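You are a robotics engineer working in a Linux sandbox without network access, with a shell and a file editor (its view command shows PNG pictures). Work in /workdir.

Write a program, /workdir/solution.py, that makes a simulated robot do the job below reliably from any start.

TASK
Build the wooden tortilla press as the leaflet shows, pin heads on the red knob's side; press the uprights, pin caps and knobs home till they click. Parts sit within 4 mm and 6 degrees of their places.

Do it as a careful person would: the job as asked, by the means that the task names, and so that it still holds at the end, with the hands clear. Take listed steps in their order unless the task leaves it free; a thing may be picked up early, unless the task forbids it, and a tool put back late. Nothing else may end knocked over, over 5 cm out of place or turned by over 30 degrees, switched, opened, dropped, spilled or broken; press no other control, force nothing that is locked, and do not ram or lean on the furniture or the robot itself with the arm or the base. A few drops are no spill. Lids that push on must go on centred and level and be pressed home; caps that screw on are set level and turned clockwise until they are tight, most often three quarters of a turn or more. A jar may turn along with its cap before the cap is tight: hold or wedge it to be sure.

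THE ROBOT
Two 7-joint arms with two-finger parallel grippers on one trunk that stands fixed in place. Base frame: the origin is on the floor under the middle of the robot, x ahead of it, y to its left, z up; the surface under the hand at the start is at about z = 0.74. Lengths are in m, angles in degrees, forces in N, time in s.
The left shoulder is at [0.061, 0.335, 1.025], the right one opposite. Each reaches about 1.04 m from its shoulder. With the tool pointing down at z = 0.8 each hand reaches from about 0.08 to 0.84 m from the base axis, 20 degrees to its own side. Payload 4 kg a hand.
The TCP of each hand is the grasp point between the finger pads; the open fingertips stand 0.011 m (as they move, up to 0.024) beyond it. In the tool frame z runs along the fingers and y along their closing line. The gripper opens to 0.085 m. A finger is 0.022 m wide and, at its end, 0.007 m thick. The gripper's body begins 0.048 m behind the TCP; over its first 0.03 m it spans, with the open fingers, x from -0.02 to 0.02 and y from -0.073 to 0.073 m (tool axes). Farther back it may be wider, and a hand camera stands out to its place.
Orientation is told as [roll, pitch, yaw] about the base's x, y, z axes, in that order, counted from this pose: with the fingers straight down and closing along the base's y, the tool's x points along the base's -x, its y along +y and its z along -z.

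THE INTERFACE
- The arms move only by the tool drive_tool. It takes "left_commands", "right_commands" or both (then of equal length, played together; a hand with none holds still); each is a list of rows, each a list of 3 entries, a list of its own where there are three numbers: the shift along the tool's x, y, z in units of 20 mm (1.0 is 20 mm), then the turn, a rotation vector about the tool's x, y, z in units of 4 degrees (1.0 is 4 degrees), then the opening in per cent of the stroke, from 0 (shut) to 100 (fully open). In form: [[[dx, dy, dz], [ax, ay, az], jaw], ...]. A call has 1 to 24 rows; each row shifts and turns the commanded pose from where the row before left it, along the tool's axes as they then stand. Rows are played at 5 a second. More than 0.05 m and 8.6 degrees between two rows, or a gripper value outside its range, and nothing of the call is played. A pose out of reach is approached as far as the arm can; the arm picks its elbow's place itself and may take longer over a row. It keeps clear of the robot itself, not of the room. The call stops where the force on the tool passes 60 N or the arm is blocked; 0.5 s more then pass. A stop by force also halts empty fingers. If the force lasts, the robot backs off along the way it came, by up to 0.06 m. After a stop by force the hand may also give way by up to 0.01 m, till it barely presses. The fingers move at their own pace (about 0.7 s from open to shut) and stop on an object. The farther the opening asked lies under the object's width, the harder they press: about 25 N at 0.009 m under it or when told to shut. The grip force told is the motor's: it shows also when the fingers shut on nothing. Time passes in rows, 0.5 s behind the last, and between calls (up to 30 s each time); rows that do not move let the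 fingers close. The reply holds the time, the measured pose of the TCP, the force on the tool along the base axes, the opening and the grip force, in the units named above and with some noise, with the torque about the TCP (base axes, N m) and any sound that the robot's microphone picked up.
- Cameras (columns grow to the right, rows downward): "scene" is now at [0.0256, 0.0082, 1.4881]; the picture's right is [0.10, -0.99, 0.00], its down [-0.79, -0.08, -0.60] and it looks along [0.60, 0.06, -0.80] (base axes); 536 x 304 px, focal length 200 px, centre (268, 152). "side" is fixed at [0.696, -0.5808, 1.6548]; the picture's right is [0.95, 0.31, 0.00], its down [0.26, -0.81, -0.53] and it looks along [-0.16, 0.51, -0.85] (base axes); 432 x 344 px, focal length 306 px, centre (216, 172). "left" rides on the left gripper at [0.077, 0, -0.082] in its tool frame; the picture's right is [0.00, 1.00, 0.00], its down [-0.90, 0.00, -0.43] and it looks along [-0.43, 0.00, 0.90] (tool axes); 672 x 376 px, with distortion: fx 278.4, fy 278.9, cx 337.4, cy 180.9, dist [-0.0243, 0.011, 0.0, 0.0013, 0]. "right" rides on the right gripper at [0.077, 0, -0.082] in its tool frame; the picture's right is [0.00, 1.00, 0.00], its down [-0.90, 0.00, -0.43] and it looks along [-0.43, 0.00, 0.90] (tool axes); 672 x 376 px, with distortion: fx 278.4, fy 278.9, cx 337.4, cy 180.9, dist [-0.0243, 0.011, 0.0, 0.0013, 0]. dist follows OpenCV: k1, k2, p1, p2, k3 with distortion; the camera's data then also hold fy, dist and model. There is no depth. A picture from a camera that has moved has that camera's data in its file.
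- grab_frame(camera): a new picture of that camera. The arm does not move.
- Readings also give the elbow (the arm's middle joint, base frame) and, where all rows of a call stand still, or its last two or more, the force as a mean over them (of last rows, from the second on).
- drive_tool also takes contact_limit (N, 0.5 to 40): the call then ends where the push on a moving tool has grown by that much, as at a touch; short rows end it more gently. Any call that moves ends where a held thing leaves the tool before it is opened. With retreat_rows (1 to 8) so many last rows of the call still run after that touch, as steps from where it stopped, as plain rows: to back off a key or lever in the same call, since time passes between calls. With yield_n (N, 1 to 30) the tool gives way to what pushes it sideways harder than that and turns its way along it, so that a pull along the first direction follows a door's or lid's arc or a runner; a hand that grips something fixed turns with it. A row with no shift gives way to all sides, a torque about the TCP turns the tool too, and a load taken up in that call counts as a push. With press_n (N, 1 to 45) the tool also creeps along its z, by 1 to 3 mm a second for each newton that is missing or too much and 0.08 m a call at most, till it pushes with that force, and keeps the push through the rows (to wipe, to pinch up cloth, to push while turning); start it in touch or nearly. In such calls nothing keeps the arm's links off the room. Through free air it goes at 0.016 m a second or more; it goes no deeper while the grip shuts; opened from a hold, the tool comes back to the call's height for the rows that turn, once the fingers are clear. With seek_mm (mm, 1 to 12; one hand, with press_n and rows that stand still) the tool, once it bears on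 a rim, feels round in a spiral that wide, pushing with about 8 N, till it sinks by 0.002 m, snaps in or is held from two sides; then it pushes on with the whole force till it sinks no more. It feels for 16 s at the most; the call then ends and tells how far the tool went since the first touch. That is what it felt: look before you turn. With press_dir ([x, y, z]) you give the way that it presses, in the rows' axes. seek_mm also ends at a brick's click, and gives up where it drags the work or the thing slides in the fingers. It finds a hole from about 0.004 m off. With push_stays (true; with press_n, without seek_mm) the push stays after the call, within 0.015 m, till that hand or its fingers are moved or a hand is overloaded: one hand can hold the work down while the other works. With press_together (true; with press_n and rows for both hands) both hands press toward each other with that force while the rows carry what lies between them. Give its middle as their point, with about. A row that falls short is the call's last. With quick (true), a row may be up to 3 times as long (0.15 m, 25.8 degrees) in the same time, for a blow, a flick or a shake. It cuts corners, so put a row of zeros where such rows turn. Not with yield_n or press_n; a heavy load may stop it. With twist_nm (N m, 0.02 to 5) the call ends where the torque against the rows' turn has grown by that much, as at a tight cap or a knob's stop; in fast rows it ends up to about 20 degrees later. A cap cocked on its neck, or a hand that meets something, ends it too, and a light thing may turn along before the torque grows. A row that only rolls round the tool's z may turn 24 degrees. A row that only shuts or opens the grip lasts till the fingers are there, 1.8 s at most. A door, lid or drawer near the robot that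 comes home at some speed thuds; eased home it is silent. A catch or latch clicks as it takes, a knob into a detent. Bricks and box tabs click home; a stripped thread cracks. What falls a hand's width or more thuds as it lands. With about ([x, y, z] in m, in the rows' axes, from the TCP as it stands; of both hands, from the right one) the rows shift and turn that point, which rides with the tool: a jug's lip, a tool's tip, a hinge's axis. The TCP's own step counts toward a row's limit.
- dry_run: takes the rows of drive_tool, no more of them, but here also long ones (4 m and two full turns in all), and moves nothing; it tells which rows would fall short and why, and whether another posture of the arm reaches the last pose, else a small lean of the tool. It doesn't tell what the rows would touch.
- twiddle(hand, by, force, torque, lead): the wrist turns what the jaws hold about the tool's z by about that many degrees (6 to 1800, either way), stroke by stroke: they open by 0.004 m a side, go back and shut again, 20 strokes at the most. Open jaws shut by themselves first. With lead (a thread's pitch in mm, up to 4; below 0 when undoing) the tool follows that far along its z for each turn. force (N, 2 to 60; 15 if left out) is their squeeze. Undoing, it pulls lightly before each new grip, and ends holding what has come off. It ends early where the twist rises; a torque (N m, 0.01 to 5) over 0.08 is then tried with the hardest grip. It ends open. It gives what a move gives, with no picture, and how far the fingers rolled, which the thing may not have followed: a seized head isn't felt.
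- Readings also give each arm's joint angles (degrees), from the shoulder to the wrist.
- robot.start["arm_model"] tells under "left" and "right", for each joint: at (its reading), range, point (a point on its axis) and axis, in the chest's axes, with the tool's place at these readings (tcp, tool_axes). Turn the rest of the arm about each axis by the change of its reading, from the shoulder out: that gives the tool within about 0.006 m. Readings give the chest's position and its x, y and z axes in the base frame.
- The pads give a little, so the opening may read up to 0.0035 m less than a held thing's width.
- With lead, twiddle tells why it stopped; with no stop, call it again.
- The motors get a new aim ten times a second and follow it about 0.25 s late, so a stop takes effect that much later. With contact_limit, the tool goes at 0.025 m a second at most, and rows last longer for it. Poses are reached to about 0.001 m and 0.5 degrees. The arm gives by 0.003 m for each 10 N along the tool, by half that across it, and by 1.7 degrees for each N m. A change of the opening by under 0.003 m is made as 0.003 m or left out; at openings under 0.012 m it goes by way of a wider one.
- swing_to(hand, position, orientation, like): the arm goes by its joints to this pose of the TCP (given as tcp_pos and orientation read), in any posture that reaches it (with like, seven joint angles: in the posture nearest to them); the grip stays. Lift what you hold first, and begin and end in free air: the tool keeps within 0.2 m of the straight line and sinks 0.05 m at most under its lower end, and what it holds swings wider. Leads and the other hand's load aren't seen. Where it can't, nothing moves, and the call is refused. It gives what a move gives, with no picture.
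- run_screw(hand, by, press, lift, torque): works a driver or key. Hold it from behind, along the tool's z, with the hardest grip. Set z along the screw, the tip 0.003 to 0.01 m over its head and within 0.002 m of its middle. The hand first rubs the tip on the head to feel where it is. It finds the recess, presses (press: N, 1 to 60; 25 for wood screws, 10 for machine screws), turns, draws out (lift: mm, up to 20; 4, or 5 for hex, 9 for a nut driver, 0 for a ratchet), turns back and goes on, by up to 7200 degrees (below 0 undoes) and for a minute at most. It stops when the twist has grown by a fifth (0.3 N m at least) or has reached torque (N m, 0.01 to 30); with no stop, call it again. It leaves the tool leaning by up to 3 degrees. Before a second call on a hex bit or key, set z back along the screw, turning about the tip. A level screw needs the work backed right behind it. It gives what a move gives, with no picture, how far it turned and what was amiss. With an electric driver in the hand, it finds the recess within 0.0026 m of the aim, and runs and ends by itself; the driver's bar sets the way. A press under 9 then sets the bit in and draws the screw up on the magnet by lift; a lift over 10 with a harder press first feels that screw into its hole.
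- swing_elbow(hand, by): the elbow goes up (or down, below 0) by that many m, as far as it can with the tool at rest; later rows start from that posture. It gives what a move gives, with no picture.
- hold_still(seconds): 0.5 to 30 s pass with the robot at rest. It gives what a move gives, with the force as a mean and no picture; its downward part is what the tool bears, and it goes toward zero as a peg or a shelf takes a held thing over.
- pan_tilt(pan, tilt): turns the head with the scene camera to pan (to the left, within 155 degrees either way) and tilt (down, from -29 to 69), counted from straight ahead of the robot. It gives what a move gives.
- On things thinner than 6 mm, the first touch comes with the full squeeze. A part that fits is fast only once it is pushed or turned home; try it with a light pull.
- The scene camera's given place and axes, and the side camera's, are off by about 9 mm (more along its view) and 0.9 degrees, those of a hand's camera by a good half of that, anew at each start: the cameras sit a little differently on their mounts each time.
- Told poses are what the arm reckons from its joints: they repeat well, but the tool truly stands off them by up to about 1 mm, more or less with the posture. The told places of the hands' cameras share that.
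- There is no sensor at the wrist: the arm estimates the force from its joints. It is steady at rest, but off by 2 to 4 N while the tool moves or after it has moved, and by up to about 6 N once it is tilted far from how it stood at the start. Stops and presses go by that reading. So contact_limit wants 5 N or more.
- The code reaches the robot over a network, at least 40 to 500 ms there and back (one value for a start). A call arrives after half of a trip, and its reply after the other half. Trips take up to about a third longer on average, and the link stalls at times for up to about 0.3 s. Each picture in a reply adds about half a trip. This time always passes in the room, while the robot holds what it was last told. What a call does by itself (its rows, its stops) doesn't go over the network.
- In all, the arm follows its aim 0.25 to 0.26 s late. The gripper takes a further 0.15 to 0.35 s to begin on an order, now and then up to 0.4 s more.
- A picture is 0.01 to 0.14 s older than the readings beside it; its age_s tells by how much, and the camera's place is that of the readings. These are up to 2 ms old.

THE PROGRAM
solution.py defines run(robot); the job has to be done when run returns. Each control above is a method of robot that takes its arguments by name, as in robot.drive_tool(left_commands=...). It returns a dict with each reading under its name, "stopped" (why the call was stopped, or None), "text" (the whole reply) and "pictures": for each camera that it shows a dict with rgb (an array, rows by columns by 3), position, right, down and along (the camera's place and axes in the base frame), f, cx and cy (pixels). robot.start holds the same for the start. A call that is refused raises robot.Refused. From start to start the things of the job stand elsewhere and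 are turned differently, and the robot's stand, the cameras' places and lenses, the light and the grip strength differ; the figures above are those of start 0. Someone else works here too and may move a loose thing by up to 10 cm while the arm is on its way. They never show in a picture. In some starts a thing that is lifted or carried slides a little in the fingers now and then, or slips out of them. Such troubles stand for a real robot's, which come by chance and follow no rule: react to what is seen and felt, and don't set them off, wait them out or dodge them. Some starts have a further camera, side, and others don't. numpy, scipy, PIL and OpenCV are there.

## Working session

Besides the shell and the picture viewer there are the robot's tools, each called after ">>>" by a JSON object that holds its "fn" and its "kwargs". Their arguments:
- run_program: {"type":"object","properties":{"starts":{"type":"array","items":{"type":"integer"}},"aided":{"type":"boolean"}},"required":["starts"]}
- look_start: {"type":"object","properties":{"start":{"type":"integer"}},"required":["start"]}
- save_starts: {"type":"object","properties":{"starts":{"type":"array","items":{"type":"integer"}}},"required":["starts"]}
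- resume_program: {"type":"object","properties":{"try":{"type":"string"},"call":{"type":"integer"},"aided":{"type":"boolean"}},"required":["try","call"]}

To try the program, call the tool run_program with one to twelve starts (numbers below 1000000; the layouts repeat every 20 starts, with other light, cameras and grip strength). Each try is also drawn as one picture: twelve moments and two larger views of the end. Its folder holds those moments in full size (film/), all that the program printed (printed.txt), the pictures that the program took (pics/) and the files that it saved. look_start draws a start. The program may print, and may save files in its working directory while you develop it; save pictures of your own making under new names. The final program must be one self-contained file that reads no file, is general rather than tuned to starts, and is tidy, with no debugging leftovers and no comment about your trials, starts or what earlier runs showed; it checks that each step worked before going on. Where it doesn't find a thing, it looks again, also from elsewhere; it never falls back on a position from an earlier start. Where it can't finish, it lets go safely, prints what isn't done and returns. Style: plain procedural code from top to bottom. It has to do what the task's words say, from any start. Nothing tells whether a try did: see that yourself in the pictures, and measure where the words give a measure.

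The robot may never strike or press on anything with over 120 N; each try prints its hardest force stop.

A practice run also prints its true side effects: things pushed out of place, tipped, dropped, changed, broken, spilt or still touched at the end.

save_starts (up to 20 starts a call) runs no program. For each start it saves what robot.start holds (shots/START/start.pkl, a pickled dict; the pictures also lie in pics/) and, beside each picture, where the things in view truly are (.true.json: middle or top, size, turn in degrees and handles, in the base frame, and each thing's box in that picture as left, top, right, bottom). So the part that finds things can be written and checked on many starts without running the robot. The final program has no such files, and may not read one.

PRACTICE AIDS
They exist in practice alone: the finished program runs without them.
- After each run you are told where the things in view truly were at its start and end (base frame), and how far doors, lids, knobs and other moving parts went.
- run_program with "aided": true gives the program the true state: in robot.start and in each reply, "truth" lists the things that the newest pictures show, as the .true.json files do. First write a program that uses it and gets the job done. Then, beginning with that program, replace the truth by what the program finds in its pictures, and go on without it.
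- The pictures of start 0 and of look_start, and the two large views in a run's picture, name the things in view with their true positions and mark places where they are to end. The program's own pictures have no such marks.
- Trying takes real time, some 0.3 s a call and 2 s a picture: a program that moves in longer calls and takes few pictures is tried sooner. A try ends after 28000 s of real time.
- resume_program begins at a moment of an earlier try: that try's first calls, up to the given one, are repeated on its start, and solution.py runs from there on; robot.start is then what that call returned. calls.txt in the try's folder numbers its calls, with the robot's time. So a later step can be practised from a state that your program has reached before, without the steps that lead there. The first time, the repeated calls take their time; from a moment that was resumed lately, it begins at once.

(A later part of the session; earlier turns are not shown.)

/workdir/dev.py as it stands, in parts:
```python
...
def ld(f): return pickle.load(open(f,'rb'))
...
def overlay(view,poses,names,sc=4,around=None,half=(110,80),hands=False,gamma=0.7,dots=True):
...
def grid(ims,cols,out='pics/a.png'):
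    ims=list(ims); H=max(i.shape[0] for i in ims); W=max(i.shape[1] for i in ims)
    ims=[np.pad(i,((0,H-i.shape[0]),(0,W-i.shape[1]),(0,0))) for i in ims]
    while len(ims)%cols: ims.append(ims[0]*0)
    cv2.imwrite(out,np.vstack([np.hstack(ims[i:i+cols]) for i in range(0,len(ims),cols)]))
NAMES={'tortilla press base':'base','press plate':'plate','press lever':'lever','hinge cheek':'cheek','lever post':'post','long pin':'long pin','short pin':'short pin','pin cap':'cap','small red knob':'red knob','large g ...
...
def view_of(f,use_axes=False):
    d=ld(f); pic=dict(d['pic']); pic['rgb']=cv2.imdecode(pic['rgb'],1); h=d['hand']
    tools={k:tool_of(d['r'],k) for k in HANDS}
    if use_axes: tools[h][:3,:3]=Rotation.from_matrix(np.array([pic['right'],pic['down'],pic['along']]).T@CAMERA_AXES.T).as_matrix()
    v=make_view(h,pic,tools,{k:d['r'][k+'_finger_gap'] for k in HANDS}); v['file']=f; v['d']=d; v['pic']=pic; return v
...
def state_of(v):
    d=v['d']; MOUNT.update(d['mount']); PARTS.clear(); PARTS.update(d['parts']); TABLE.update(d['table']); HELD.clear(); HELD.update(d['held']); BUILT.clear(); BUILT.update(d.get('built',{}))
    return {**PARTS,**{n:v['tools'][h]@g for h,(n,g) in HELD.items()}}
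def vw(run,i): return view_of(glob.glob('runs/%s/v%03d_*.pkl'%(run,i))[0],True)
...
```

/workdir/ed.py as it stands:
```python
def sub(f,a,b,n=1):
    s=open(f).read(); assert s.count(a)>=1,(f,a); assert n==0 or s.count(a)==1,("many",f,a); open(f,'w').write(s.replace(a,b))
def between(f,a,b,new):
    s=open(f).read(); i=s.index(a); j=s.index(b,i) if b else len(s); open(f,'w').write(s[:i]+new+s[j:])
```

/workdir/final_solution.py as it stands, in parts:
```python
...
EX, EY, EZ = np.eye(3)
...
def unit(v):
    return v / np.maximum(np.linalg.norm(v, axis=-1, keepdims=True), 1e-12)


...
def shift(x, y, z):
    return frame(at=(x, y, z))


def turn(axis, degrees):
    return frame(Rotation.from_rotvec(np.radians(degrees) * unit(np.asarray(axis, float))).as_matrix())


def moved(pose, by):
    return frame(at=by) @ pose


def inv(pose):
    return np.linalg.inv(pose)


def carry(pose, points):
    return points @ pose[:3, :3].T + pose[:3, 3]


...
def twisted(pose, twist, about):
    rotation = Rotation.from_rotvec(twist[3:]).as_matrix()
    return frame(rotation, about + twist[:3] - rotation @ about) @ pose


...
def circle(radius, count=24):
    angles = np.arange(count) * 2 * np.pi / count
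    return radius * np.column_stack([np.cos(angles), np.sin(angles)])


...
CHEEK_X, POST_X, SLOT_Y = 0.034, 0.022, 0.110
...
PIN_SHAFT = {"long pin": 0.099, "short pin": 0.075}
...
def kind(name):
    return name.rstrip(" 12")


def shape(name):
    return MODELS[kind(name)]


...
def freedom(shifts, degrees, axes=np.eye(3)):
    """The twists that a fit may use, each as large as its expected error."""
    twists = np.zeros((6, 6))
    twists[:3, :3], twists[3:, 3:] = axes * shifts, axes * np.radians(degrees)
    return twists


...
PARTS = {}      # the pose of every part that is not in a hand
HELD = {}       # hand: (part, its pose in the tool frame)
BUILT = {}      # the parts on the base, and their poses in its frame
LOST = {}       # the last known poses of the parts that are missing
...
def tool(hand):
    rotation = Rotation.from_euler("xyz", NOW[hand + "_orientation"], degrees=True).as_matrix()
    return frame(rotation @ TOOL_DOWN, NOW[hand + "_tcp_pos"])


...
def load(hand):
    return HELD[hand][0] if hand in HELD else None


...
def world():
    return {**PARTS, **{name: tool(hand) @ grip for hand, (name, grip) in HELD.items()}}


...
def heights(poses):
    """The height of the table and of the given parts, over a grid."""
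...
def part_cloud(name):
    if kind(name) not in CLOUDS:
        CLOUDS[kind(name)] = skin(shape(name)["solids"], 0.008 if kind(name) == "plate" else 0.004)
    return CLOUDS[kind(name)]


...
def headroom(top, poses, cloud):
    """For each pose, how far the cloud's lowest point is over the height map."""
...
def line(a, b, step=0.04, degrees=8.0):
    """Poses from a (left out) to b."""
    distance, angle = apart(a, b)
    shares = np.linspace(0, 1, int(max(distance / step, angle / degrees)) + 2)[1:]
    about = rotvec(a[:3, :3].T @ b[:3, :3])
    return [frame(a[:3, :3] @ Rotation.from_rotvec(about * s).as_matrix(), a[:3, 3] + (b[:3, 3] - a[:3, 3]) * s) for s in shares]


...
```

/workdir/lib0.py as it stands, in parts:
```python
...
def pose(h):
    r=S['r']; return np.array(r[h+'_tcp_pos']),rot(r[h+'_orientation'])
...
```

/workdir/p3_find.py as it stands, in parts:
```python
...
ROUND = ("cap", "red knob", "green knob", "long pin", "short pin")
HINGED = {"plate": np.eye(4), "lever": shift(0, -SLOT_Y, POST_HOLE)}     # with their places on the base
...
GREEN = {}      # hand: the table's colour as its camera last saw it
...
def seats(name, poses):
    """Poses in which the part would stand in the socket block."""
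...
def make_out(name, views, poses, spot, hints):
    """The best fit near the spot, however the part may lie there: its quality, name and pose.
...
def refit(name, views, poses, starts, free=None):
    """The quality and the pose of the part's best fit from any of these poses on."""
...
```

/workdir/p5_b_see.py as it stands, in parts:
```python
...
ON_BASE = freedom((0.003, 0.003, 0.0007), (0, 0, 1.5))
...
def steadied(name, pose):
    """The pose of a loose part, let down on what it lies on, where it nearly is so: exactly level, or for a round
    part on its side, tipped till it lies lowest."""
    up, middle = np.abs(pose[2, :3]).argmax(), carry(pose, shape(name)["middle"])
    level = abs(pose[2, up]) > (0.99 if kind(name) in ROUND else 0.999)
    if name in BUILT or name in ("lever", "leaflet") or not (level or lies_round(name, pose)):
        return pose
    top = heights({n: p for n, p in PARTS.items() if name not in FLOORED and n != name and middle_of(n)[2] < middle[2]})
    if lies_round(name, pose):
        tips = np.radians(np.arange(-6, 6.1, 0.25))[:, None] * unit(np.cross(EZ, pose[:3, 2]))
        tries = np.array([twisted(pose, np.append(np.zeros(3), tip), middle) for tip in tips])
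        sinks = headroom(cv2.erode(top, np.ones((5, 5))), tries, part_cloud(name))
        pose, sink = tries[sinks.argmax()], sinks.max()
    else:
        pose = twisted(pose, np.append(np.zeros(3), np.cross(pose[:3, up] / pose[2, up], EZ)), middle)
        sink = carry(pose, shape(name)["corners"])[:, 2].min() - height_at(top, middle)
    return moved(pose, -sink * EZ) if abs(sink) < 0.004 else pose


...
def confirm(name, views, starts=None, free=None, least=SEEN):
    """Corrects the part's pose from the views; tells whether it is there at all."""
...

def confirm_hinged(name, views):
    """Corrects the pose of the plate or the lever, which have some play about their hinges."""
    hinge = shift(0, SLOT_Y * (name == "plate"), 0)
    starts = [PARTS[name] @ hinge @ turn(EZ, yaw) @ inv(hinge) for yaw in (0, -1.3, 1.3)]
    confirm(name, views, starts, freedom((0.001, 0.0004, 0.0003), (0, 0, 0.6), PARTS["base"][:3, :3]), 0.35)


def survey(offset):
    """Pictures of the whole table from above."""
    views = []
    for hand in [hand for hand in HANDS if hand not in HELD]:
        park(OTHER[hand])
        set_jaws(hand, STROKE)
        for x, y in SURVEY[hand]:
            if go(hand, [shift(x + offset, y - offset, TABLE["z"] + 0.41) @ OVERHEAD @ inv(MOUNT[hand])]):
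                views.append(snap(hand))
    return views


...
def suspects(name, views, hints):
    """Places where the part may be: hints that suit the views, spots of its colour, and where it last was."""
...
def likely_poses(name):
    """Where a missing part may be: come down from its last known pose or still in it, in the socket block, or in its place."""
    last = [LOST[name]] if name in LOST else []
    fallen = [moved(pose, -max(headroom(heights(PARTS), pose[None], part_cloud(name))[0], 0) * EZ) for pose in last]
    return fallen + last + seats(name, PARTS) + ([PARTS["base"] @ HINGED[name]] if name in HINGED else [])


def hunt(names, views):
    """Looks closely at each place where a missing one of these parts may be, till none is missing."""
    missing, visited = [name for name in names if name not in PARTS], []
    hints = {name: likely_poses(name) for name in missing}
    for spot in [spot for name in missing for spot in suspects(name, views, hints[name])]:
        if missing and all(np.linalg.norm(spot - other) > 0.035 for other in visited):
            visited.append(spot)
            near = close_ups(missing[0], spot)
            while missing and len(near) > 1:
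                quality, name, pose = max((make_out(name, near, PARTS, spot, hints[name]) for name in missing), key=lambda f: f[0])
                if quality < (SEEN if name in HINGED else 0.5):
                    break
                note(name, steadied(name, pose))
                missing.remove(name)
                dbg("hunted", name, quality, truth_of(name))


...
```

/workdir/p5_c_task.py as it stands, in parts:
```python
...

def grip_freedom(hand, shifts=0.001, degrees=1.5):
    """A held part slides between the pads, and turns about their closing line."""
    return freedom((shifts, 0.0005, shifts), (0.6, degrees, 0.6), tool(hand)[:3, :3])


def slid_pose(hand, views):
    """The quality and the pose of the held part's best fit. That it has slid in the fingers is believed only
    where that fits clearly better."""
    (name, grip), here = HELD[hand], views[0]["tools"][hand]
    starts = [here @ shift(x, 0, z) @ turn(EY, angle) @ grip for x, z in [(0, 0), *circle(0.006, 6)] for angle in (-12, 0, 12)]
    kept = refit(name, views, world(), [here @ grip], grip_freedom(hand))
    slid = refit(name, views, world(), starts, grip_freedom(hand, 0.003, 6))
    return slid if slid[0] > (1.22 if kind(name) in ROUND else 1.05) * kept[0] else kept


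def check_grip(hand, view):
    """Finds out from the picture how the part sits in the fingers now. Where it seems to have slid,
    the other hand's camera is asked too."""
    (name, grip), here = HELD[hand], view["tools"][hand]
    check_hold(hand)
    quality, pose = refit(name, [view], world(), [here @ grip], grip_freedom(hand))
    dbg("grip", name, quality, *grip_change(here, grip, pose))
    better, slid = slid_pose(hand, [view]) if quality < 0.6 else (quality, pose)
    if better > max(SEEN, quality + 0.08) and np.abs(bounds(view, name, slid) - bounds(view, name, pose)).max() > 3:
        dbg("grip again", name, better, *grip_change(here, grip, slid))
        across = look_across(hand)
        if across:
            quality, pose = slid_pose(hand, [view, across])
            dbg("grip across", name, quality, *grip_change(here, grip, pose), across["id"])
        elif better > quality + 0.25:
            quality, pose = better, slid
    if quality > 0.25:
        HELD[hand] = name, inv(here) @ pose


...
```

```bash
cd /workdir; cat p5_a_plan.py
```

```text
# ---------------------------------------------------------------- choosing grasps

LEANS = (0, 15, 30, 38, 45, 52, 60, 75, 90)
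HOVER = 0.05
FAILED = []     # the choices with which the present step went wrong
LAYOVER = 1.0   # the cost of laying a part down to take it anew
PICK_ROOM = ((0.007, 0.0), (0.004, 0.4), (0.0025, 0.9))     # room beside each finger, and its cost
RELEASE_ROOM = ((0.004, 0.0), (0.002, 0.3), (0.0, 0.9))


def pinches(width, centre, across, leans, floors=((),), price=0.0):
    """Grasps in the part's frame. The pads meet the centre, the tool comes down the part's z and leans
    about the closing line. The fingertips are lifted clear of each set of floors: (normal, level)."""
    grasps = []
    for lean in leans:
        along = turn(across, lean)[:3, :3] @ -EZ
        for planes in floors:
            tip, lifted = np.array(centre) + 0.009 * along, 0.0
            for normal, level in planes:
                lift = max(0.0, level + 0.0018 + 0.011 * abs(np.cross(across, along) @ normal) - tip @ normal)
                tip, lifted = tip + lift * normal, lifted + lift
            for closing in (across, -across):
                pose = frame(np.column_stack([np.cross(closing, along), closing, along]), tip - tip_reach(width) * along)
                if not any(np.allclose(pose, grasp["pose"]) for grasp in grasps):
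                    grasps.append({"pose": pose, "width": width, "price": price + 30 * lifted, "final": True})
    return grasps


def upright_grasps(levels):
    shoulder, face, edge = (EZ, 0), (EX, -0.009), (-EY, -0.018)
    grasps = []
    for z, price in levels:
        grasps += pinches(0.036, (0, 0, z), EY, LEANS + (110, 130), ((shoulder,), (shoulder, face)), price)
        grasps += pinches(0.018, (0, 0, z + 0.005), EX, LEANS + (110,), ((shoulder,), (shoulder, edge)), price)
    return grasps


def round_grasps(width, z, top, floor):
    side = (EX, -width / 2)
    return (pinches(width, (0, 0, z), EY, LEANS, (floor, floor + (side,)))
            + pinches(width, (0, 0, z), EY, (110, 135) if floor else (105,), ((side, (-EZ, -top)),)))


def beam_grasps(centre, floor, hole_side, price=0.0):
    """Grasps across a bar along y; those that turn the camera towards the part's hole cost less."""
    grasps = pinches(0.024, centre, EX, (-30, -15, 0, 15, 30), (((EZ, floor),),), price)
    for grasp in grasps:
        grasp["price"] += 0.8 * (grasp["pose"][1, 0] * hole_side < 0) + 0.5 * abs(grasp["pose"][1, 2])
    return grasps


def carrying(grasps, about):
    """Grasps that serve only to lay the part down elsewhere, given in a frame that is turned within the part's."""
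    return [{**grasp, "pose": about @ grasp["pose"], "final": False} for grasp in grasps]


def pin_grasps(shaft):
    by_shaft = [grasp for z in (0.025, 0.55 * shaft, shaft - 0.016) for grasp in pinches(0.010, (0, z, 0.0058), EX, (0,), price=0.7)]
    return round_grasps(0.022, 0.006, PIN_HEAD, ()) + carrying(by_shaft, turn(EX, -90))


GRASPS = {
    "base": [grasp for x, y in ((CHEEK_X, SLOT_Y), (POST_X, -SLOT_Y)) for grasp in pinches(2 * x - 0.0126, (0, y, 0.005), EX, (0,))],
    "cheek": upright_grasps([(0.014, 0)]),
    "post": upright_grasps([(0.035, 0), (0.054, 0.1), (0.014, 0.3)]),
    "plate": beam_grasps((0, 0.022, 0.034), 0.021, 1),
    "lever": ([grasp for y, price in ((0.075, 0), (0.12, 0.3), (0.17, 0.8)) for grasp in beam_grasps((0, y, 0), -0.011, -1, price)]
              + [grasp for y in (0.12, 0.09, 0.15) for roll in (90, -90)
                 for grasp in carrying(pinches(0.026, (0, y, 0.0105), EX, (0,), price=20 * abs(y - 0.12)), turn(EY, roll))]),
    "long pin": pin_grasps(PIN_SHAFT["long pin"]),
    "short pin": pin_grasps(PIN_SHAFT["short pin"]),
    "cap": (round_grasps(0.022, 0.008, CAP_HEIGHT, ((EZ, 0.001),))
            + pinches(0.022, (0, 0, 0.008), EY, LEANS[2:], (((EZ, 0.001), (EX, -0.0075)),), 0.7)
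            + carrying(pinches(CAP_HEIGHT, (0, -CAP_HEIGHT / 2, 0.002), EY, (0,), price=0.5), turn(EX, -90))),
    "red knob": round_grasps(0.028, 0.021, 0.0278, ((EZ, 0),)),
    "green knob": round_grasps(0.042, 0.024, 0.0358, ((EZ, 0),)),
}


def lies_round(name, pose):
    return kind(name) in ROUND and abs(pose[2, 2]) < 0.7


def twins(name):
    """The turns that leave the part looking the same."""
    count = 24 if kind(name) in ROUND else 2 if kind(name) in ("cheek", "post") else 1
    return np.array([turn(EZ, 360 * k / count) for k in range(count)])


def rate(hand, stops, widths, rooms, maps):
    """What it costs the hand to be at each column of tool poses in turn, and the opening to use there."""
    level = (np.abs(stops[0][:, 2, 1]) < 0.3) | (len(stops) > 1)     # fingers that come straight down must close level
    costs, openings = np.where((stops[0][:, 2, 2] < -0.1) & level, 0.0, np.inf), widths.copy()
    for poses in stops + [shift(0, 0, HOVER) @ stops[0]]:
        alive = np.flatnonzero(np.isfinite(costs))
        if len(alive):
            angles, prices = postures(hand, poses[alive])
            costs[alive] = np.maximum(costs[alive], (prices + 0.05 * np.abs(angles - joints(hand)).sum(-1)).min(1))
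    costs += 0.3 * (1 + stops[0][:, 2, 2]) ** 2
    for width in np.unique(widths):
        alive = np.flatnonzero(np.isfinite(costs) & (widths == width))
        shut = np.max([crowding(maps, poses[alive], width) for poses in stops], axis=0)
        costs[alive[np.isinf(shut)]] = np.inf
        alive, shut = alive[np.isfinite(shut)], shut[np.isfinite(shut)]
        spread = np.array([np.maximum(shut, crowding(maps, stops[-1][alive], width + 2 * room)) + price for room, price in rooms])
        costs[alive] += spread.min(0)
        openings[alive] += 2 * np.maximum(np.array(rooms)[spread.argmin(0), 0], 0.0013)
    return costs, openings


def holds(hand, name, grasps, courses, rooms, maps):
    """For each grasp, its best tool poses along the part's course: cost, tool poses and opening.
    A course is a list of the part's poses; there is one for each grasp."""
    turns, offsets = twins(name), np.array([grasp["pose"] for grasp in grasps])
    stops = [(stop[:, None] @ turns @ offsets[:, None]).reshape(-1, 4, 4) for stop in np.swapaxes(courses, 0, 1)]
    costs, openings = rate(hand, stops, np.repeat([grasp["width"] for grasp in grasps], len(turns)), rooms, maps)
    best = costs.reshape(len(grasps), -1).argmin(1) + len(turns) * np.arange(len(grasps))
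    return costs[best], np.swapaxes(stops, 0, 1)[best], openings[best]


def at_rest(hand, name, grasps, pose, rooms, maps):
    return holds(hand, name, grasps, np.array([[pose]] * len(grasps)), rooms, maps)


def easiest(name, rooms=PICK_ROOM):
    """The cheapest way to take hold of the part, whatever comes of it."""
    grasps, maps, choices = GRASPS[kind(name)], ground(name), []
    for hand in HANDS:
        costs, stops, openings = at_rest(hand, name, grasps, PARTS[name], rooms, maps)
        choices += [{"cost": cost + grasp["price"], "name": name, "hand": hand, "grasp": grasp, "tool": stop[0], "opening": opening}
                    for cost, grasp, stop, opening in zip(costs, grasps, stops, openings)]
    return min(choices, key=lambda choice: choice["cost"])


def travel(name):
    """How far the part moves along its z from the first touch till it is home."""
    return PIN_SHAFT.get(name, {"cheek": TENON, "post": TENON, "plate": 0.034, "lever": 0.031, "cap": 0.013}.get(kind(name), PEG_HEIGHT))


def course(name, grasp, goal):
    """Where the part waits before its place, and how far in the fingers can take it."""
    lowest = carry(grasp["pose"], hand_cloud(grasp["width"])[0])[:, 2].min()
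    short = max(0.0, 0.004 - lowest) if abs(goal[2, 2]) < 0.5 else 0.0
    return [goal @ shift(0, 0, travel(name) + 0.005), goal @ shift(0, 0, short)]


def at_goal(hand, name, grasps, goal, maps):
    costs, stops, openings = holds(hand, name, grasps, np.array([course(name, grasp, goal) for grasp in grasps]), RELEASE_ROOM, maps)
    return np.where([grasp["final"] for grasp in grasps], costs, np.inf), stops, openings


def pokes(hand, face, maps, most=90, by=(0, 0, 0)):
    """Poses in which the shut fingertips touch the face's origin to push along its -z, best first, and their costs.
    The tool leans by so many degrees at most, and has room to move sideways by the given shift."""
    poses, prices, tip = [], [], tip_reach(0.0)
    for lean in [lean for lean in (0, 20, 30, 45, 60, 75, 90) if lean <= most]:
        for side in (1, -1):
            touch = np.array([side * 0.011 * (lean > 0), 0, tip - 0.005 * (lean == 90)])
            for roll in range(0, 360, 15):
                poses.append(face @ turn(EZ, roll) @ turn(EY, 180 - side * lean) @ frame(at=-touch))
                prices.append(0.004 * lean)
    poses = np.array(poses)
    stops = [moved(poses, face[:3, 2] * out + share * np.array(by)) for out, share in ((0.015, 0), (0.004, 0.5), (0.004, 1), (0.004, 0))]
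    costs = rate(hand, stops, np.zeros(len(poses)), ((0, 0),), maps)[0] + prices
    order = np.argsort(costs)[:np.isfinite(costs).sum()]
    return poses[order], costs[order]


def layovers(name, maps, count=12):
    """Poses in which the part may be laid down, to be taken anew: on level places with much room about them,
    well inside the table and near to both arms."""
    part, cell = shape(name), CELL / 0.3
    top = cv2.resize(maps[0], None, fx=0.3, fy=0.3, interpolation=cv2.INTER_NEAREST)
    spots = MAP_CORNER + cell * np.indices(top.shape).transpose(1, 2, 0)
    on_table = np.zeros(top.shape, np.uint8)
    cv2.fillConvexPoly(on_table, ((TABLE["outline"][:, :2] - MAP_CORNER) / cell)[:, ::-1].astype(np.int32), 1)
    on_table = cv2.erode(on_table, np.ones((9, 9)))
    away, places = np.linalg.norm((spots - (0.5, 0.0)) * (1, 0.7), axis=2), []
    for level in [TABLE["z"]] + [PARTS[n][2, 3] for n in ("block", "board") if n in PARTS]:
        flat = cv2.distanceTransform(on_table * (np.abs(top - level) < 0.002), cv2.DIST_L2, 5) * cell
        free = cv2.distanceTransform(np.uint8(top < level + 0.008), cv2.DIST_L2, 5) * cell
        score = np.minimum(free, 0.12) + np.minimum(flat, np.linalg.norm(part["size"]) / 2 + 0.025) - 0.3 * away
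        places.append((np.where(flat > np.median(part["size"]) / 2 + 0.01, score, -9), level, flat))
    poses = []
    for _ in range(count):
        score, level, flat = max(places, key=lambda place: place[0].max())
        spot = spots[np.unravel_index(score.argmax(), score.shape)]
        for rest in RESTING.get(kind(name), [np.eye(4)])[:2] if score.max() > -9 else ():
            under = -((part["corners"] - part["middle"]) @ rest[2, :3]).min()
            for yaw in [0] if kind(name) in ROUND and rest[2, 2] > 0.99 else range(0, 360, 30):
                pose = frame(at=np.append(spot, level + under)) @ turn(EZ, yaw) @ rest @ frame(at=-part["middle"])
                cells = np.round((carry(pose, part_cloud(name))[:, :2] - MAP_CORNER) / cell).astype(int)
                if flat[tuple(cells.T)].min() > 0.007:
                    poses.append(pose)
        for score, _, _ in places:
            score[np.linalg.norm(spots - spot, axis=2) < 0.07] = -9
    return poses


def doubts(hand, name, grasps):
    """Further costs for the hand, and for the grasps, with which this step has gone wrong more than once."""
    failed = [choice["grasp"]["pose"] for choice in FAILED if (choice["hand"], choice["name"]) == (hand, name)]
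    alike = np.array([sum(apart(pose, grasp["pose"])[1] < 12 for pose in failed) for grasp in grasps])
    return 0.3 * max(len(failed) - 1, 0) + 0.7 * np.maximum(alike - 1, 0)


def plan(name, goal, extra):
    """The cheapest way to get the part to its goal: cost, hand, grasp, its tool pose and opening, and the pose
    at which to lay the part down first, if any. Extra holds a further cost for each hand that might place it."""
    maps, grasps = ground(name), GRASPS[kind(name)]
    prices = np.array([grasp["price"] for grasp in grasps])
    picks = {hand: at_rest(hand, name, grasps, PARTS[name], PICK_ROOM, maps) for hand in HANDS}
    starts = {hand: picks[hand][0] + prices + doubts(hand, name, grasps) for hand in HANDS}
    ends = {hand: at_goal(hand, name, grasps, goal, maps)[0] + prices + doubts(hand, name, grasps) + extra[hand] for hand in HANDS}

    def option(hand, costs, layover=None):
        k = costs.argmin()
        return {"cost": costs[k], "pick": min(s.min() for s in starts.values()), "name": name, "hand": hand, "grasp": grasps[k],
                "tool": picks[hand][1][k, 0], "opening": picks[hand][2][k], "layover": layover}

    def resting_costs(hand, costs, pose, rooms):
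        """The costs, with that of having each grasp at the pose added."""
        usable = np.flatnonzero(np.isfinite(costs))
        total = np.full(len(grasps), np.inf)
        if len(usable):
            total[usable] = costs[usable] + at_rest(hand, name, [grasps[k] for k in usable], pose, rooms, maps)[0]
        return total

    best = min((option(hand, picks[hand][0] + ends[hand]) for hand in HANDS), key=lambda o: o["cost"])
    least = LAYOVER + min(costs.min() for costs in starts.values()) + min(costs.min() for costs in ends.values())
    for pose in layovers(name, maps) if least + 0.5 < best["cost"] else ():
        onward = min(resting_costs(hand, ends[hand], pose, PICK_ROOM[:2]).min() for hand in HANDS)
        for hand in HANDS if LAYOVER + onward < best["cost"] else ():
            costs = resting_costs(hand, starts[hand], pose, RELEASE_ROOM) + LAYOVER + onward
            best = min(best, option(hand, costs, pose), key=lambda o: o["cost"])
        if best["cost"] < least + 0.5:
            break
    return best


def clear_slides(name, shifts):
    """Those of the shifts along which the part can slide over the table without meeting anything."""
    top, part = heights({n: pose for n, pose in PARTS.items() if n not in (*with_riders(name, PARTS[name]), "leaflet")}), shape(name)
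    inner = part["middle"] + (part_cloud(name) - part["middle"]) * (1 - 0.003 / part["size"])
    cloud, outline = carry(PARTS[name], inner), np.float32(TABLE["outline"][:, :2])
    edge = np.linalg.norm(part["size"]) / 2
    return [by for by in shifts
            if headroom(top, np.array([frame(at=by * s + 0.003 * EZ) for s in np.linspace(0.1, 1, 12)]), cloud).min() > 0
            and cv2.pointPolygonTest(outline, tuple((cloud.mean(0) + by)[:2]), True) > edge]


def slide_ways(name):
    """The directions in which the part can be slid; a round one on its side would roll, except along its axis."""
    ways = np.column_stack([circle(1), np.zeros(24)])
    return ways[np.abs(ways @ unit(PARTS[name][:3, 2] * (1, 1, 0))) > 0.93] if lies_round(name, PARTS[name]) else ways


def best_slide(name):
    """The cost and the shift of the best slide that takes the part to where it can be grasped."""
    maps, grasps, best = ground(name), GRASPS[kind(name)], (np.inf, ())
    prices = np.array([grasp["price"] for grasp in grasps])
    under = carry(PARTS[name], part_cloud(name))[:, 2].min()
    for length in (0.025, 0.045, 0.07, 0.10, 0.14, 0.19):
        for by in clear_slides(name, length * slide_ways(name)) if 12 * length < best[0] else ():
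            if height_at(maps[0], middle_of(name) + np.outer((0.5, 1, 1.2), by)).min() < under - 0.008:
                continue
            cost = min((at_rest(hand, name, grasps, moved(PARTS[name], by), PICK_ROOM[:1], maps)[0] + prices).min() for hand in HANDS)
            best = min(best, (cost + 12 * length, tuple(by)))
    return best
```

```bash
cd /workdir; cat > t64.py <<'E'
from dev import *
import re
def cands(name,views,W):
    hinge = shift(0, SLOT_Y * (name == "plate"), 0); free=freedom((0.001, 0.0004, 0.0003), (0, 0, 0.6), PARTS["base"][:3, :3])
    near=refit(name,views,W,[PARTS[name] @ hinge @ turn(EZ, yaw) @ inv(hinge) for yaw in (0, -1.3, 1.3)],free)
    far=[refit(name,views,W,[PARTS['base']@HINGED[name] @ hinge @ turn(EZ, yaw) @ inv(hinge)],free) for yaw in ((-5.2,-3.9,-2.6,2.6,3.9,5.2) if name=='lever' else (-2.6,2.6))]
    return near,max(far,key=lambda f:f[0])
def yaw(p): return np.degrees(np.arctan2(*(inv(PARTS['base'])@p)[[1,0],0]))
for d in sys.argv[1:]:
    log=open(d+'/log.txt').read()
    GREEN.update(ld(sorted(glob.glob(d+'/ck*.pkl'))[0])['GREEN'])
    calls={}
    for m in re.finditer(r'\[(\d+) [^\n]*\] sight (\d+) [^\n]*\n(?:[^\n]*confirm base[^\n]*\n)?\[\d+ [^\n]*\] confirm (plate|lever) [^\n]*\n([^\n]*)',log):
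        if 'sits plate' in m.group(4) or 'sits lever' in m.group(4): continue
        v=vw(d[5:],int(m.group(2))); W=state_of(v); n=m.group(3)
        if n not in BUILT: continue
        confirm('base',[v],free=ON_BASE); W={**W,**PARTS}; 
        (q,p),(q2,p2)=cands(n,[v],W)
        print(d[5:],m.group(2),n,'held' if HELD else 'free','near %.2f %.1f far %.2f %.1f'%(q,yaw(p),q2,yaw(p2)),'***' if q2>q*0.95 and abs(yaw(p)-yaw(p2))>0.6 else '',flush=True)
E
cat par.sh; (python3 t64.py runs/036_start20[0-5] runs/034_start7[2-7] > o1.txt 2>&1 &  python3 t64.py runs/036_start20[6-9] runs/036_start210 runs/033_start6[0-6] > o2.txt 2>&1; wait); cat o1.txt o2.txt | wc -l; grep -h '\*\*\*' o1.txt o2.txt; grep -h 201 o1.txt; awk '{print $6}' o1.txt o2.txt | sort -n | head -12 | tr '\n' ' '
```

```text
#!/bin/bash
# par.sh script a b c ... : splits the arguments over two processes
export OMP_NUM_THREADS=1 OPENBLAS_NUM_THREADS=1 OPENCV_FOR_THREADS_NUM=1
s=$1; shift; A=(); B=(); i=0; for x in "$@"; do if [[ $x == -* ]]; then A+=($x); B+=($x); elif (( i++ % 2 == 0 )); then A+=($x); else B+=($x); fi; done
python3 $s "${A[@]}" > o1.txt 2>&1 & python3 $s "${B[@]}" > o2.txt 2>&1; wait; cat o1.txt o2.txt
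28
            
```

```bash
cd /workdir; tail -14 o1.txt
```

```text
Traceback (most recent call last):
  File "/workdir/t64.py", line 17, in <module>
    confirm('base',[v],free=ON_BASE); W={**W,**PARTS};
    ~~~~~~~^^^^^^^^^^^^^^^^^^^^^^^^^
  File "p5_b_see.py", line 48, in confirm
    quality, pose = refit(name, views, world(), starts or [PARTS[name]], free)
                                       ~~~~~^^
  File "p4_arm.py", line 57, in world
    return {**PARTS, **{name: tool(hand) @ grip for hand, (name, grip) in HELD.items()}}
                              ~~~~^^^^^^
  File "p4_arm.py", line 28, in tool
    rotation = Rotation.from_euler("xyz", NOW[hand + "_orientation"], degrees=True).as_matrix()
                                          ~~~^^^^^^^^^^^^^^^^^^^^^^^
KeyError: 'right_orientation'
```

```bash
cd /workdir; sed -i 's/    d=v\[.d.\]; MOUNT.update(d\[.mount.\]);/    d=v["d"]; NOW.update(d["r"]); MOUNT.update(d["mount"]);/' dev.py; grep -n "def state_of" -A2 dev.py | cut -c1-120; ./par.sh t64.py runs/036_start20[0-9] runs/036_start210 runs/034_start7[2-7] runs/033_start6[0-6] > t64.txt; wc -l t64.txt; grep -h '\*\*\*' t64.txt; grep -h 201 t64.txt; awk '{print $6}' t64.txt | sort -n | head -12 | tr '\n' ' '
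```

```text
65:def state_of(v):
66-    d=v["d"]; NOW.update(d["r"]); MOUNT.update(d["mount"]); PARTS.clear(); PARTS.update(d['parts']); TABLE.update(d['
67-    return {**PARTS,**{n:v['tools'][h]@g for h,(n,g) in HELD.items()}}
98 t64.txt
036_start201 144 lever held near 0.49 0.4 far 0.78 4.1 ***
036_start201 75 plate held near 0.64 0.2 far 0.23 2.6 
036_start201 77 plate free near 0.70 0.0 far 0.22 -2.0 
036_start201 121 lever held near 0.61 -0.0 far 0.12 -5.2 
036_start201 144 lever held near 0.49 0.4 far 0.78 4.1 ***
0.00 0.00 0.33 0.38 0.39 0.42 0.42 0.44 0.45 0.45 0.47 0.49 
```

```bash
cd /workdir; awk '$6<0.46' t64.txt; awk '{print $9/($6+0.001)}' t64.txt | sort -n | tail -6 | tr '\n' ' '; diff <(cat bak/p*.py) <(cat p*.py) | head -60
```

```text
036_start200 91 plate free near 0.45 -0.3 far 0.27 -2.2 
036_start210 144 lever free near 0.39 -0.3 far 0.22 2.4 
034_start76 65 plate held near 0.45 -0.5 far 0.12 2.4 
033_start60 80 plate held near 0.38 0.1 far 0.10 2.4 
033_start60 84 plate free near 0.33 -0.8 far 0.11 2.3 
033_start62 96 plate free near 0.42 0.2 far 0.15 2.8 
036_start207 60 plate held near 0.44 -0.2 far 0.10 2.6 
036_start207 112 lever free near 0.42 -0.2 far 0.19 2.8 
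033_start61 126 lever free near 0.00 -0.3 far 0.00 -5.2 
033_start65 71 plate free near 0.00 1.8 far 0.00 -2.6 
0.59867 0.599144 0.61674 0.74896 0.858283 1.58859 433c433
< HINGED = ("plate", "lever")
---
> HINGED = {"plate": np.eye(4), "lever": shift(0, -SLOT_Y, POST_HOLE)}     # with their places on the base
695c695,696
<     """The best fit near the spot, however the part may lie there: its quality, name and pose."""
---
>     """The best fit near the spot, however the part may lie there: its quality, name and pose.
>     The plate and the lever may lie on wood, where their colour tells nothing."""
703c704
<         fits += [judge(name, pose, views, maps, poses, reaches, free) for pose in starts]
---
>         fits += [judge(name, pose, views, maps, poses, reaches, free, name in HINGED) for pose in starts]
1714a1716,1722
> def likely_poses(name):
>     """Where a missing part may be: come down from its last known pose or still in it, in the socket block, or in its place."""
>     last = [LOST[name]] if name in LOST else []
>     fallen = [moved(pose, -max(headroom(heights(PARTS), pose[None], part_cloud(name))[0], 0) * EZ) for pose in last]
>     return fallen + last + seats(name, PARTS) + ([PARTS["base"] @ HINGED[name]] if name in HINGED else [])
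> 
> 
1718c1726
<     hints = {name: ([LOST[name]] if name in LOST else []) + seats(name, PARTS) for name in missing}
---
>     hints = {name: likely_poses(name) for name in missing}
1725c1733
<                 if quality < 0.5:
---
>                 if quality < (SEEN if name in HINGED else 0.5):
2075c2083
<             + [seating("plate", np.eye(4)),
---
>             + [seating("plate", HINGED["plate"]),
2080c2088
<             + [seating("lever", shift(0, -SLOT_Y, POST_HOLE)),
---
>             + [seating("lever", HINGED["lever"]),
2177a2186,2195
> def check_base(hand, inward):
>     """How well the base shows after a part was pushed at it that way. If it gave way, it is followed."""
>     quality = follow_base(hand)
>     dbg("base check", quality)
>     if quality < 0.3:
>         quality = follow_base(hand, [*np.column_stack([circle(0.009, 6), np.zeros(6)]), *np.outer((0.015, 0.03), inward * (1, 1, 0))])
>         dbg("base followed", quality, truth_of("base"))
>     return quality
> 
> 
2209,2215c2227,2230
<         if is_in(hand, job):
<             break
<     quality = follow_base(hand)
<     dbg("base check", name, quality)
<     if quality < 0.3:
<         quality = follow_base(hand, [*np.column_stack([circle(0.009, 6), np.zeros(6)]), *np.outer((0.015, 0.03), inward * (1, 1, 0))])
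<         dbg("base followed", quality, truth_of("base"))
---
>         if is_in(hand, job) or attempt == len(PECKS) - 1:
>             quality = check_base(hand, inward)
>             if is_in(hand, job):
```

```bash
cd /workdir; cat > e.py <<'E'
from ed import *
between('p5_b_see.py','def confirm_hinged(name, views):','def survey(offset):','''def confirm_hinged(name, views):
    """Corrects the pose of the plate or the lever, which can swing a little to the sides about their hinges."""
    hinge, middle = shift(0, SLOT_Y * (name == "plate"), 0), PARTS["base"] @ HINGED[name]
    swings = [(PARTS[name], yaw) for yaw in (0, -1.3, 1.3)] + [(middle, yaw) for yaw in (-5.2, -3.9, -2.6, 0, 2.6, 3.9, 5.2)]
    starts = [pose @ hinge @ turn(EZ, yaw) @ inv(hinge) for pose, yaw in swings if name == "lever" or abs(yaw) < 3]
    confirm(name, views, starts, freedom((0.001, 0.0004, 0.0003), (0, 0, 0.6), PARTS["base"][:3, :3]), 0.35)


''')
sub('p5_c_task.py','''def grip_freedom(hand, shifts=0.001, degrees=1.5):
    """A held part slides between the pads, and turns about their closing line."""
    return freedom((shifts, 0.0005, shifts), (0.6, degrees, 0.6), tool(hand)[:3, :3])''','''def grip_freedom(hand, shifts=0.001, degrees=1.5, roll=0.6):
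    """A held part slides between the pads, and turns about their closing line. It hardly rolls between them."""
    return freedom((shifts, 0.0005, shifts), (roll, degrees, roll), tool(hand)[:3, :3])''')
sub('p5_c_task.py','''    where that fits clearly better."""
    (name, grip), here = HELD[hand], views[0]["tools"][hand]
    starts = [here @ shift(x, 0, z) @ turn(EY, angle) @ grip for x, z in [(0, 0), *circle(0.006, 6)] for angle in (-12, 0, 12)]
    kept = refit(name, views, world(), [here @ grip], grip_freedom(hand))
    slid = refit(name, views, world(), starts, grip_freedom(hand, 0.003, 6))''','''    where that fits clearly better. A knob's round head may also have rolled."""
    (name, grip), here = HELD[hand], views[0]["tools"][hand]
    rolls = [turn(unit(np.cross(EY, grip[:3, 2])), angle) for angle in (-20, -10, 10, 20) if "knob" in name]
    slips = [shift(x, 0, z) for x, z in [(0, 0), *circle(0.006, 6)]] + rolls
    starts = [here @ slip @ turn(EY, angle) @ grip for slip in slips for angle in (-12, 0, 12)]
    kept = refit(name, views, world(), [here @ grip], grip_freedom(hand))
    slid = refit(name, views, world(), starts, grip_freedom(hand, 0.003, 6, 4 if rolls else 0.6))''')
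sub('p5_c_task.py','''    the other hand's camera is asked too."""''','''    the other hand's camera is asked too; a cap shows too little of itself to be judged without it."""''')
sub('p5_c_task.py','elif better > quality + 0.25:','elif better > quality + 0.25 and kind(name) != "cap":')
# leaning pins
sub('p5_b_see.py','''    level = abs(pose[2, up]) > (0.99 if kind(name) in ROUND else 0.999)''','''    level = abs(pose[2, up]) > (0.99 if kind(name) in ROUND and name not in PIN_SHAFT else 0.999)''')
between('p5_b_see.py','def likely_poses(name):','def hunt(names, views):','''def likely_poses(name):
    """Where a missing part may be: come down from its last known pose or still in it, in its place on the base,
    or in the socket block, where a pin may lean."""
    last = [LOST[name]] if name in LOST else []
    poses = [moved(pose, -max(headroom(heights(PARTS), pose[None], part_cloud(name))[0], 0) * EZ) for pose in last] + last
    if name in HINGED:
        poses.append(PARTS["base"] @ HINGED[name])
    if name in PIN_SHAFT:
        pivot = shift(0, 0, 0.012 - PIN_SHAFT[name])
        poses += [seat @ pivot @ turn(np.append(axis, 0), 6) @ inv(pivot) for seat in seats(name, PARTS) for axis in circle(1, 8)]
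    return poses + seats(name, PARTS)


''')
E
python3 e.py; cat > q.py <<'E'
from dev import *
import dev
def dbg(*a): print('   ',*[np.round(x,3) if isinstance(x,(float,np.ndarray)) else x for x in a])
dev.dbg=dbg
def near_at(run,c,n=4):
    fs=sorted(glob.glob('runs/%s/v*.pkl'%run)); cs=[ld(f)['call'] for f in fs]
    k=max(i for i,x in enumerate(cs) if x<=c)
    return [view_of(f,True) for f in fs[k-n+1:k+1]]
run='036_start211'
GREEN.update(ld(sorted(glob.glob('runs/%s/ck*.pkl'%run))[0])['GREEN']); LOST.update(ld('runs/%s/ck0384.pkl'%run)['LOST'])
for c in (291,582):
    views=near_at(run,c,6); state_of(views[-1]); PARTS.pop('long pin',None); t=time.time()
    print([v['file'][-14:] for v in views],np.round(suspects('long pin',views,likely_poses('long pin')),3),time.time()-t)
for c in (384,455,674):
    near=near_at(run,c); W=state_of(near[-1]); t=time.time()
    q,n,p=make_out('long pin',near,W,np.array([0.4199,-0.2378,0.8245]),likely_poses('long pin')); p=steadied(n,p)
    print(q,carry(p,shape(n)['middle']),np.degrees(np.arccos(p[2,2])),time.time()-t)
for run,ids in (('036_start201',[(120,),(121,),(122,123)]),('035_start79',[(149,),(150,),(151,152)])):
    GREEN.update(ld(sorted(glob.glob('runs/%s/ck*.pkl'%run))[0])['GREEN'])
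    for i in ids:
        vs=[vw(run,k) for k in i]; W=state_of(vs[0]); h=vs[0]['hand']; n=load(h); t=time.time()
        q0=refit(n,vs,W,[W[n]],grip_freedom(h))[0]; q,p=slid_pose(h,vs)
        T=[x for x in vs[0]['d']['r']['truth'] if NAMES.get(x['name'])==n][0]
        print(run,i,n,'%.2f -> %.2f'%(q0,q),'err',((carry(p,shape(n)['middle'])-T['centre'])*1000).round(1),'tilt %.0f/%d'%(np.degrees(np.arccos(p[2,2])),T['tilt']),'%.1fs'%(time.time()-t))
E
python3 q.py
```

```text
['v042_right.pkl', 'v043_right.pkl', '/v044_left.pkl', '/v045_left.pkl', '/v046_left.pkl', '/v047_left.pkl'] [[ 0.415 -0.236  0.802]
 [ 0.415 -0.236  0.803]
 [ 0.417 -0.238  0.802]
 [ 0.42  -0.236  0.802]
 [ 0.419 -0.234  0.802]
 [ 0.419 -0.238  0.802]
 [ 0.42  -0.242  0.802]
 [ 0.324  0.43   0.758]
 [ 0.524  0.537  0.752]
 [ 0.682  0.549  0.752]
 [ 0.76   0.585  0.752]
 [ 0.42  -0.238  0.825]] 1.5201590061187744
['v102_right.pkl', 'v103_right.pkl', '/v104_left.pkl', '/v105_left.pkl', '/v106_left.pkl', '/v107_left.pkl'] [[ 0.415 -0.236  0.802]
 [ 0.415 -0.236  0.802]
 [ 0.423 -0.232  0.802]
 [ 0.423 -0.296  0.802]
 [ 0.416 -0.237  0.802]
 [ 0.418 -0.235  0.802]
 [ 0.417 -0.237  0.802]
 [ 0.316  0.428  0.758]
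 [ 0.521  0.549  0.752]
 [ 0.697  0.55   0.752]
 [ 0.42  -0.238  0.825]] 1.2506828308105469
    make out long pin [ 0.42  -0.238  0.824] [0.86 0.33 0.31 0.26 0.26 0.26]
0.8629034674336882 [ 0.4156 -0.2361  0.802 ] 6.778309521142675 3.409142255783081
    make out long pin [ 0.42  -0.238  0.824] [0.83 0.32 0.31 0.31 0.31 0.3 ]
0.8334759774362964 [ 0.4155 -0.2359  0.802 ] 6.720203109866566 3.798402786254883
    make out long pin [ 0.42  -0.238  0.824] [0.85 0.37 0.3  0.27 0.26 0.26]
0.8497461141236411 [ 0.4155 -0.2358  0.8022] 6.677215954334165 3.5430474281311035
036_start201 (120,) green knob 0.18 -> 0.40 err [-0.7 -1.7 -0.3] tilt 13/18 1.0s
036_start201 (121,) green knob 0.19 -> 0.52 err [-0.3 -2.1  0.4] tilt 13/18 1.0s
036_start201 (122, 123) green knob 0.30 -> 0.42 err [ 2.1  0.1 -2. ] tilt 16/18 2.0s
035_start79 (149,) red knob 0.67 -> 0.82 err [-0.5 -1.  -0.4] tilt 3/0 1.0s
035_start79 (150,) red knob 0.28 -> 0.28 err [-1.6  0.3 -1.4] tilt 1/14 1.0s
035_start79 (151, 152) red knob 0.27 -> 0.45 err [-1.6  0.4  0.5] tilt 11/14 1.9s
```

```bash
cd /workdir; cat > q.py <<'E'
from dev import *
ims=[]
for run,ids in (('036_start201',[(120,),(121,),(122,123)]),('035_start79',[(150,),(151,152)])):
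    GREEN.update(ld(sorted(glob.glob('runs/%s/ck*.pkl'%run))[0])['GREEN'])
    for i in ids:
        vs=[vw(run,k) for k in i]; W=state_of(vs[0]); h=vs[0]['hand']; n=load(h); t=time.time()
        here=vs[0]['tools'][h]; grip=HELD[h][1]; ch=np.random.default_rng(0); best=(0,None)
        fr=freedom((0.003,0.002,0.003),(8,8,8),here[:3,:3])
        for it in range(3):
            base=W[n] if best[1] is None else best[1]
            st=[twisted(base,(2 if it==0 else .5)*fr@ch.normal(size=6)*(.4,.4,.4,1,1,1),here[:3,3]) for _ in range(30)]
            best=max(best,refit(n,vs,W,st,fr),key=lambda f:f[0])
        q,p=best
        T=[x for x in vs[0]['d']['r']['truth'] if NAMES.get(x['name'])==n][0]
        g2=inv(here)@p; hd=np.array([0,0,0.024 if 'green' in n else 0.021])
        print(run,i,n,'%.2f'%q,'err',((carry(p,shape(n)['middle'])-T['centre'])*1000).round(1),'tilt %.0f/%d'%(np.degrees(np.arccos(p[2,2])),T['tilt']),'axis',grip[:3,2],'->',g2[:3,2],'head',(carry(grip,hd)*1000).round(1),(carry(g2,hd)*1000).round(1))
        ims+=[overlay(v,{**W,n:p},[n],sc=2,around=carry(p,shape(n)['middle']),half=(70,70)) for v in vs]
grid(ims,4)
E
python3 q.py
```

```text
036_start201 (120,) green knob 0.53 err [-1.2 -1.3 -0.2] tilt 16/18 axis [-0.6017 -0.     -0.7987] -> [-0.548  -0.2729 -0.7907] head [-0.4 -0.  13.2] [-0.2  0.4 12.6]
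036_start201 (121,) green knob 0.66 err [-1.5 -1.6 -0.1] tilt 18/18 axis [-0.6017 -0.     -0.7987] -> [-0.5461 -0.3146 -0.7764] head [-0.4 -0.  13.2] [-0.4 -0.4 13.3]
036_start201 (122, 123) green knob 0.66 err [-0.1 -0.4 -0.1] tilt 17/18 axis [-0.6017 -0.     -0.7987] -> [-0.5641 -0.2878 -0.774 ] head [-0.4 -0.  13.2] [ 0.6 -0.3 11.4]
035_start79 (150,) red knob 0.78 err [-1.  -1.7 -1.9] tilt 14/14 axis [-0.2431 -0.0013 -0.97  ] -> [-0.1694 -0.2378 -0.9564] head [ 0.3  0.1 15.4] [-0.6 -0.  16.5]
035_start79 (151, 152) red knob 0.63 err [-0.3  0.4  0.7] tilt 14/14 axis [-0.2383 -0.0018 -0.9712] -> [-0.1559 -0.2391 -0.9584] head [ 0.4  0.2 15.4] [ 1.3 -0.3 13.2]
```

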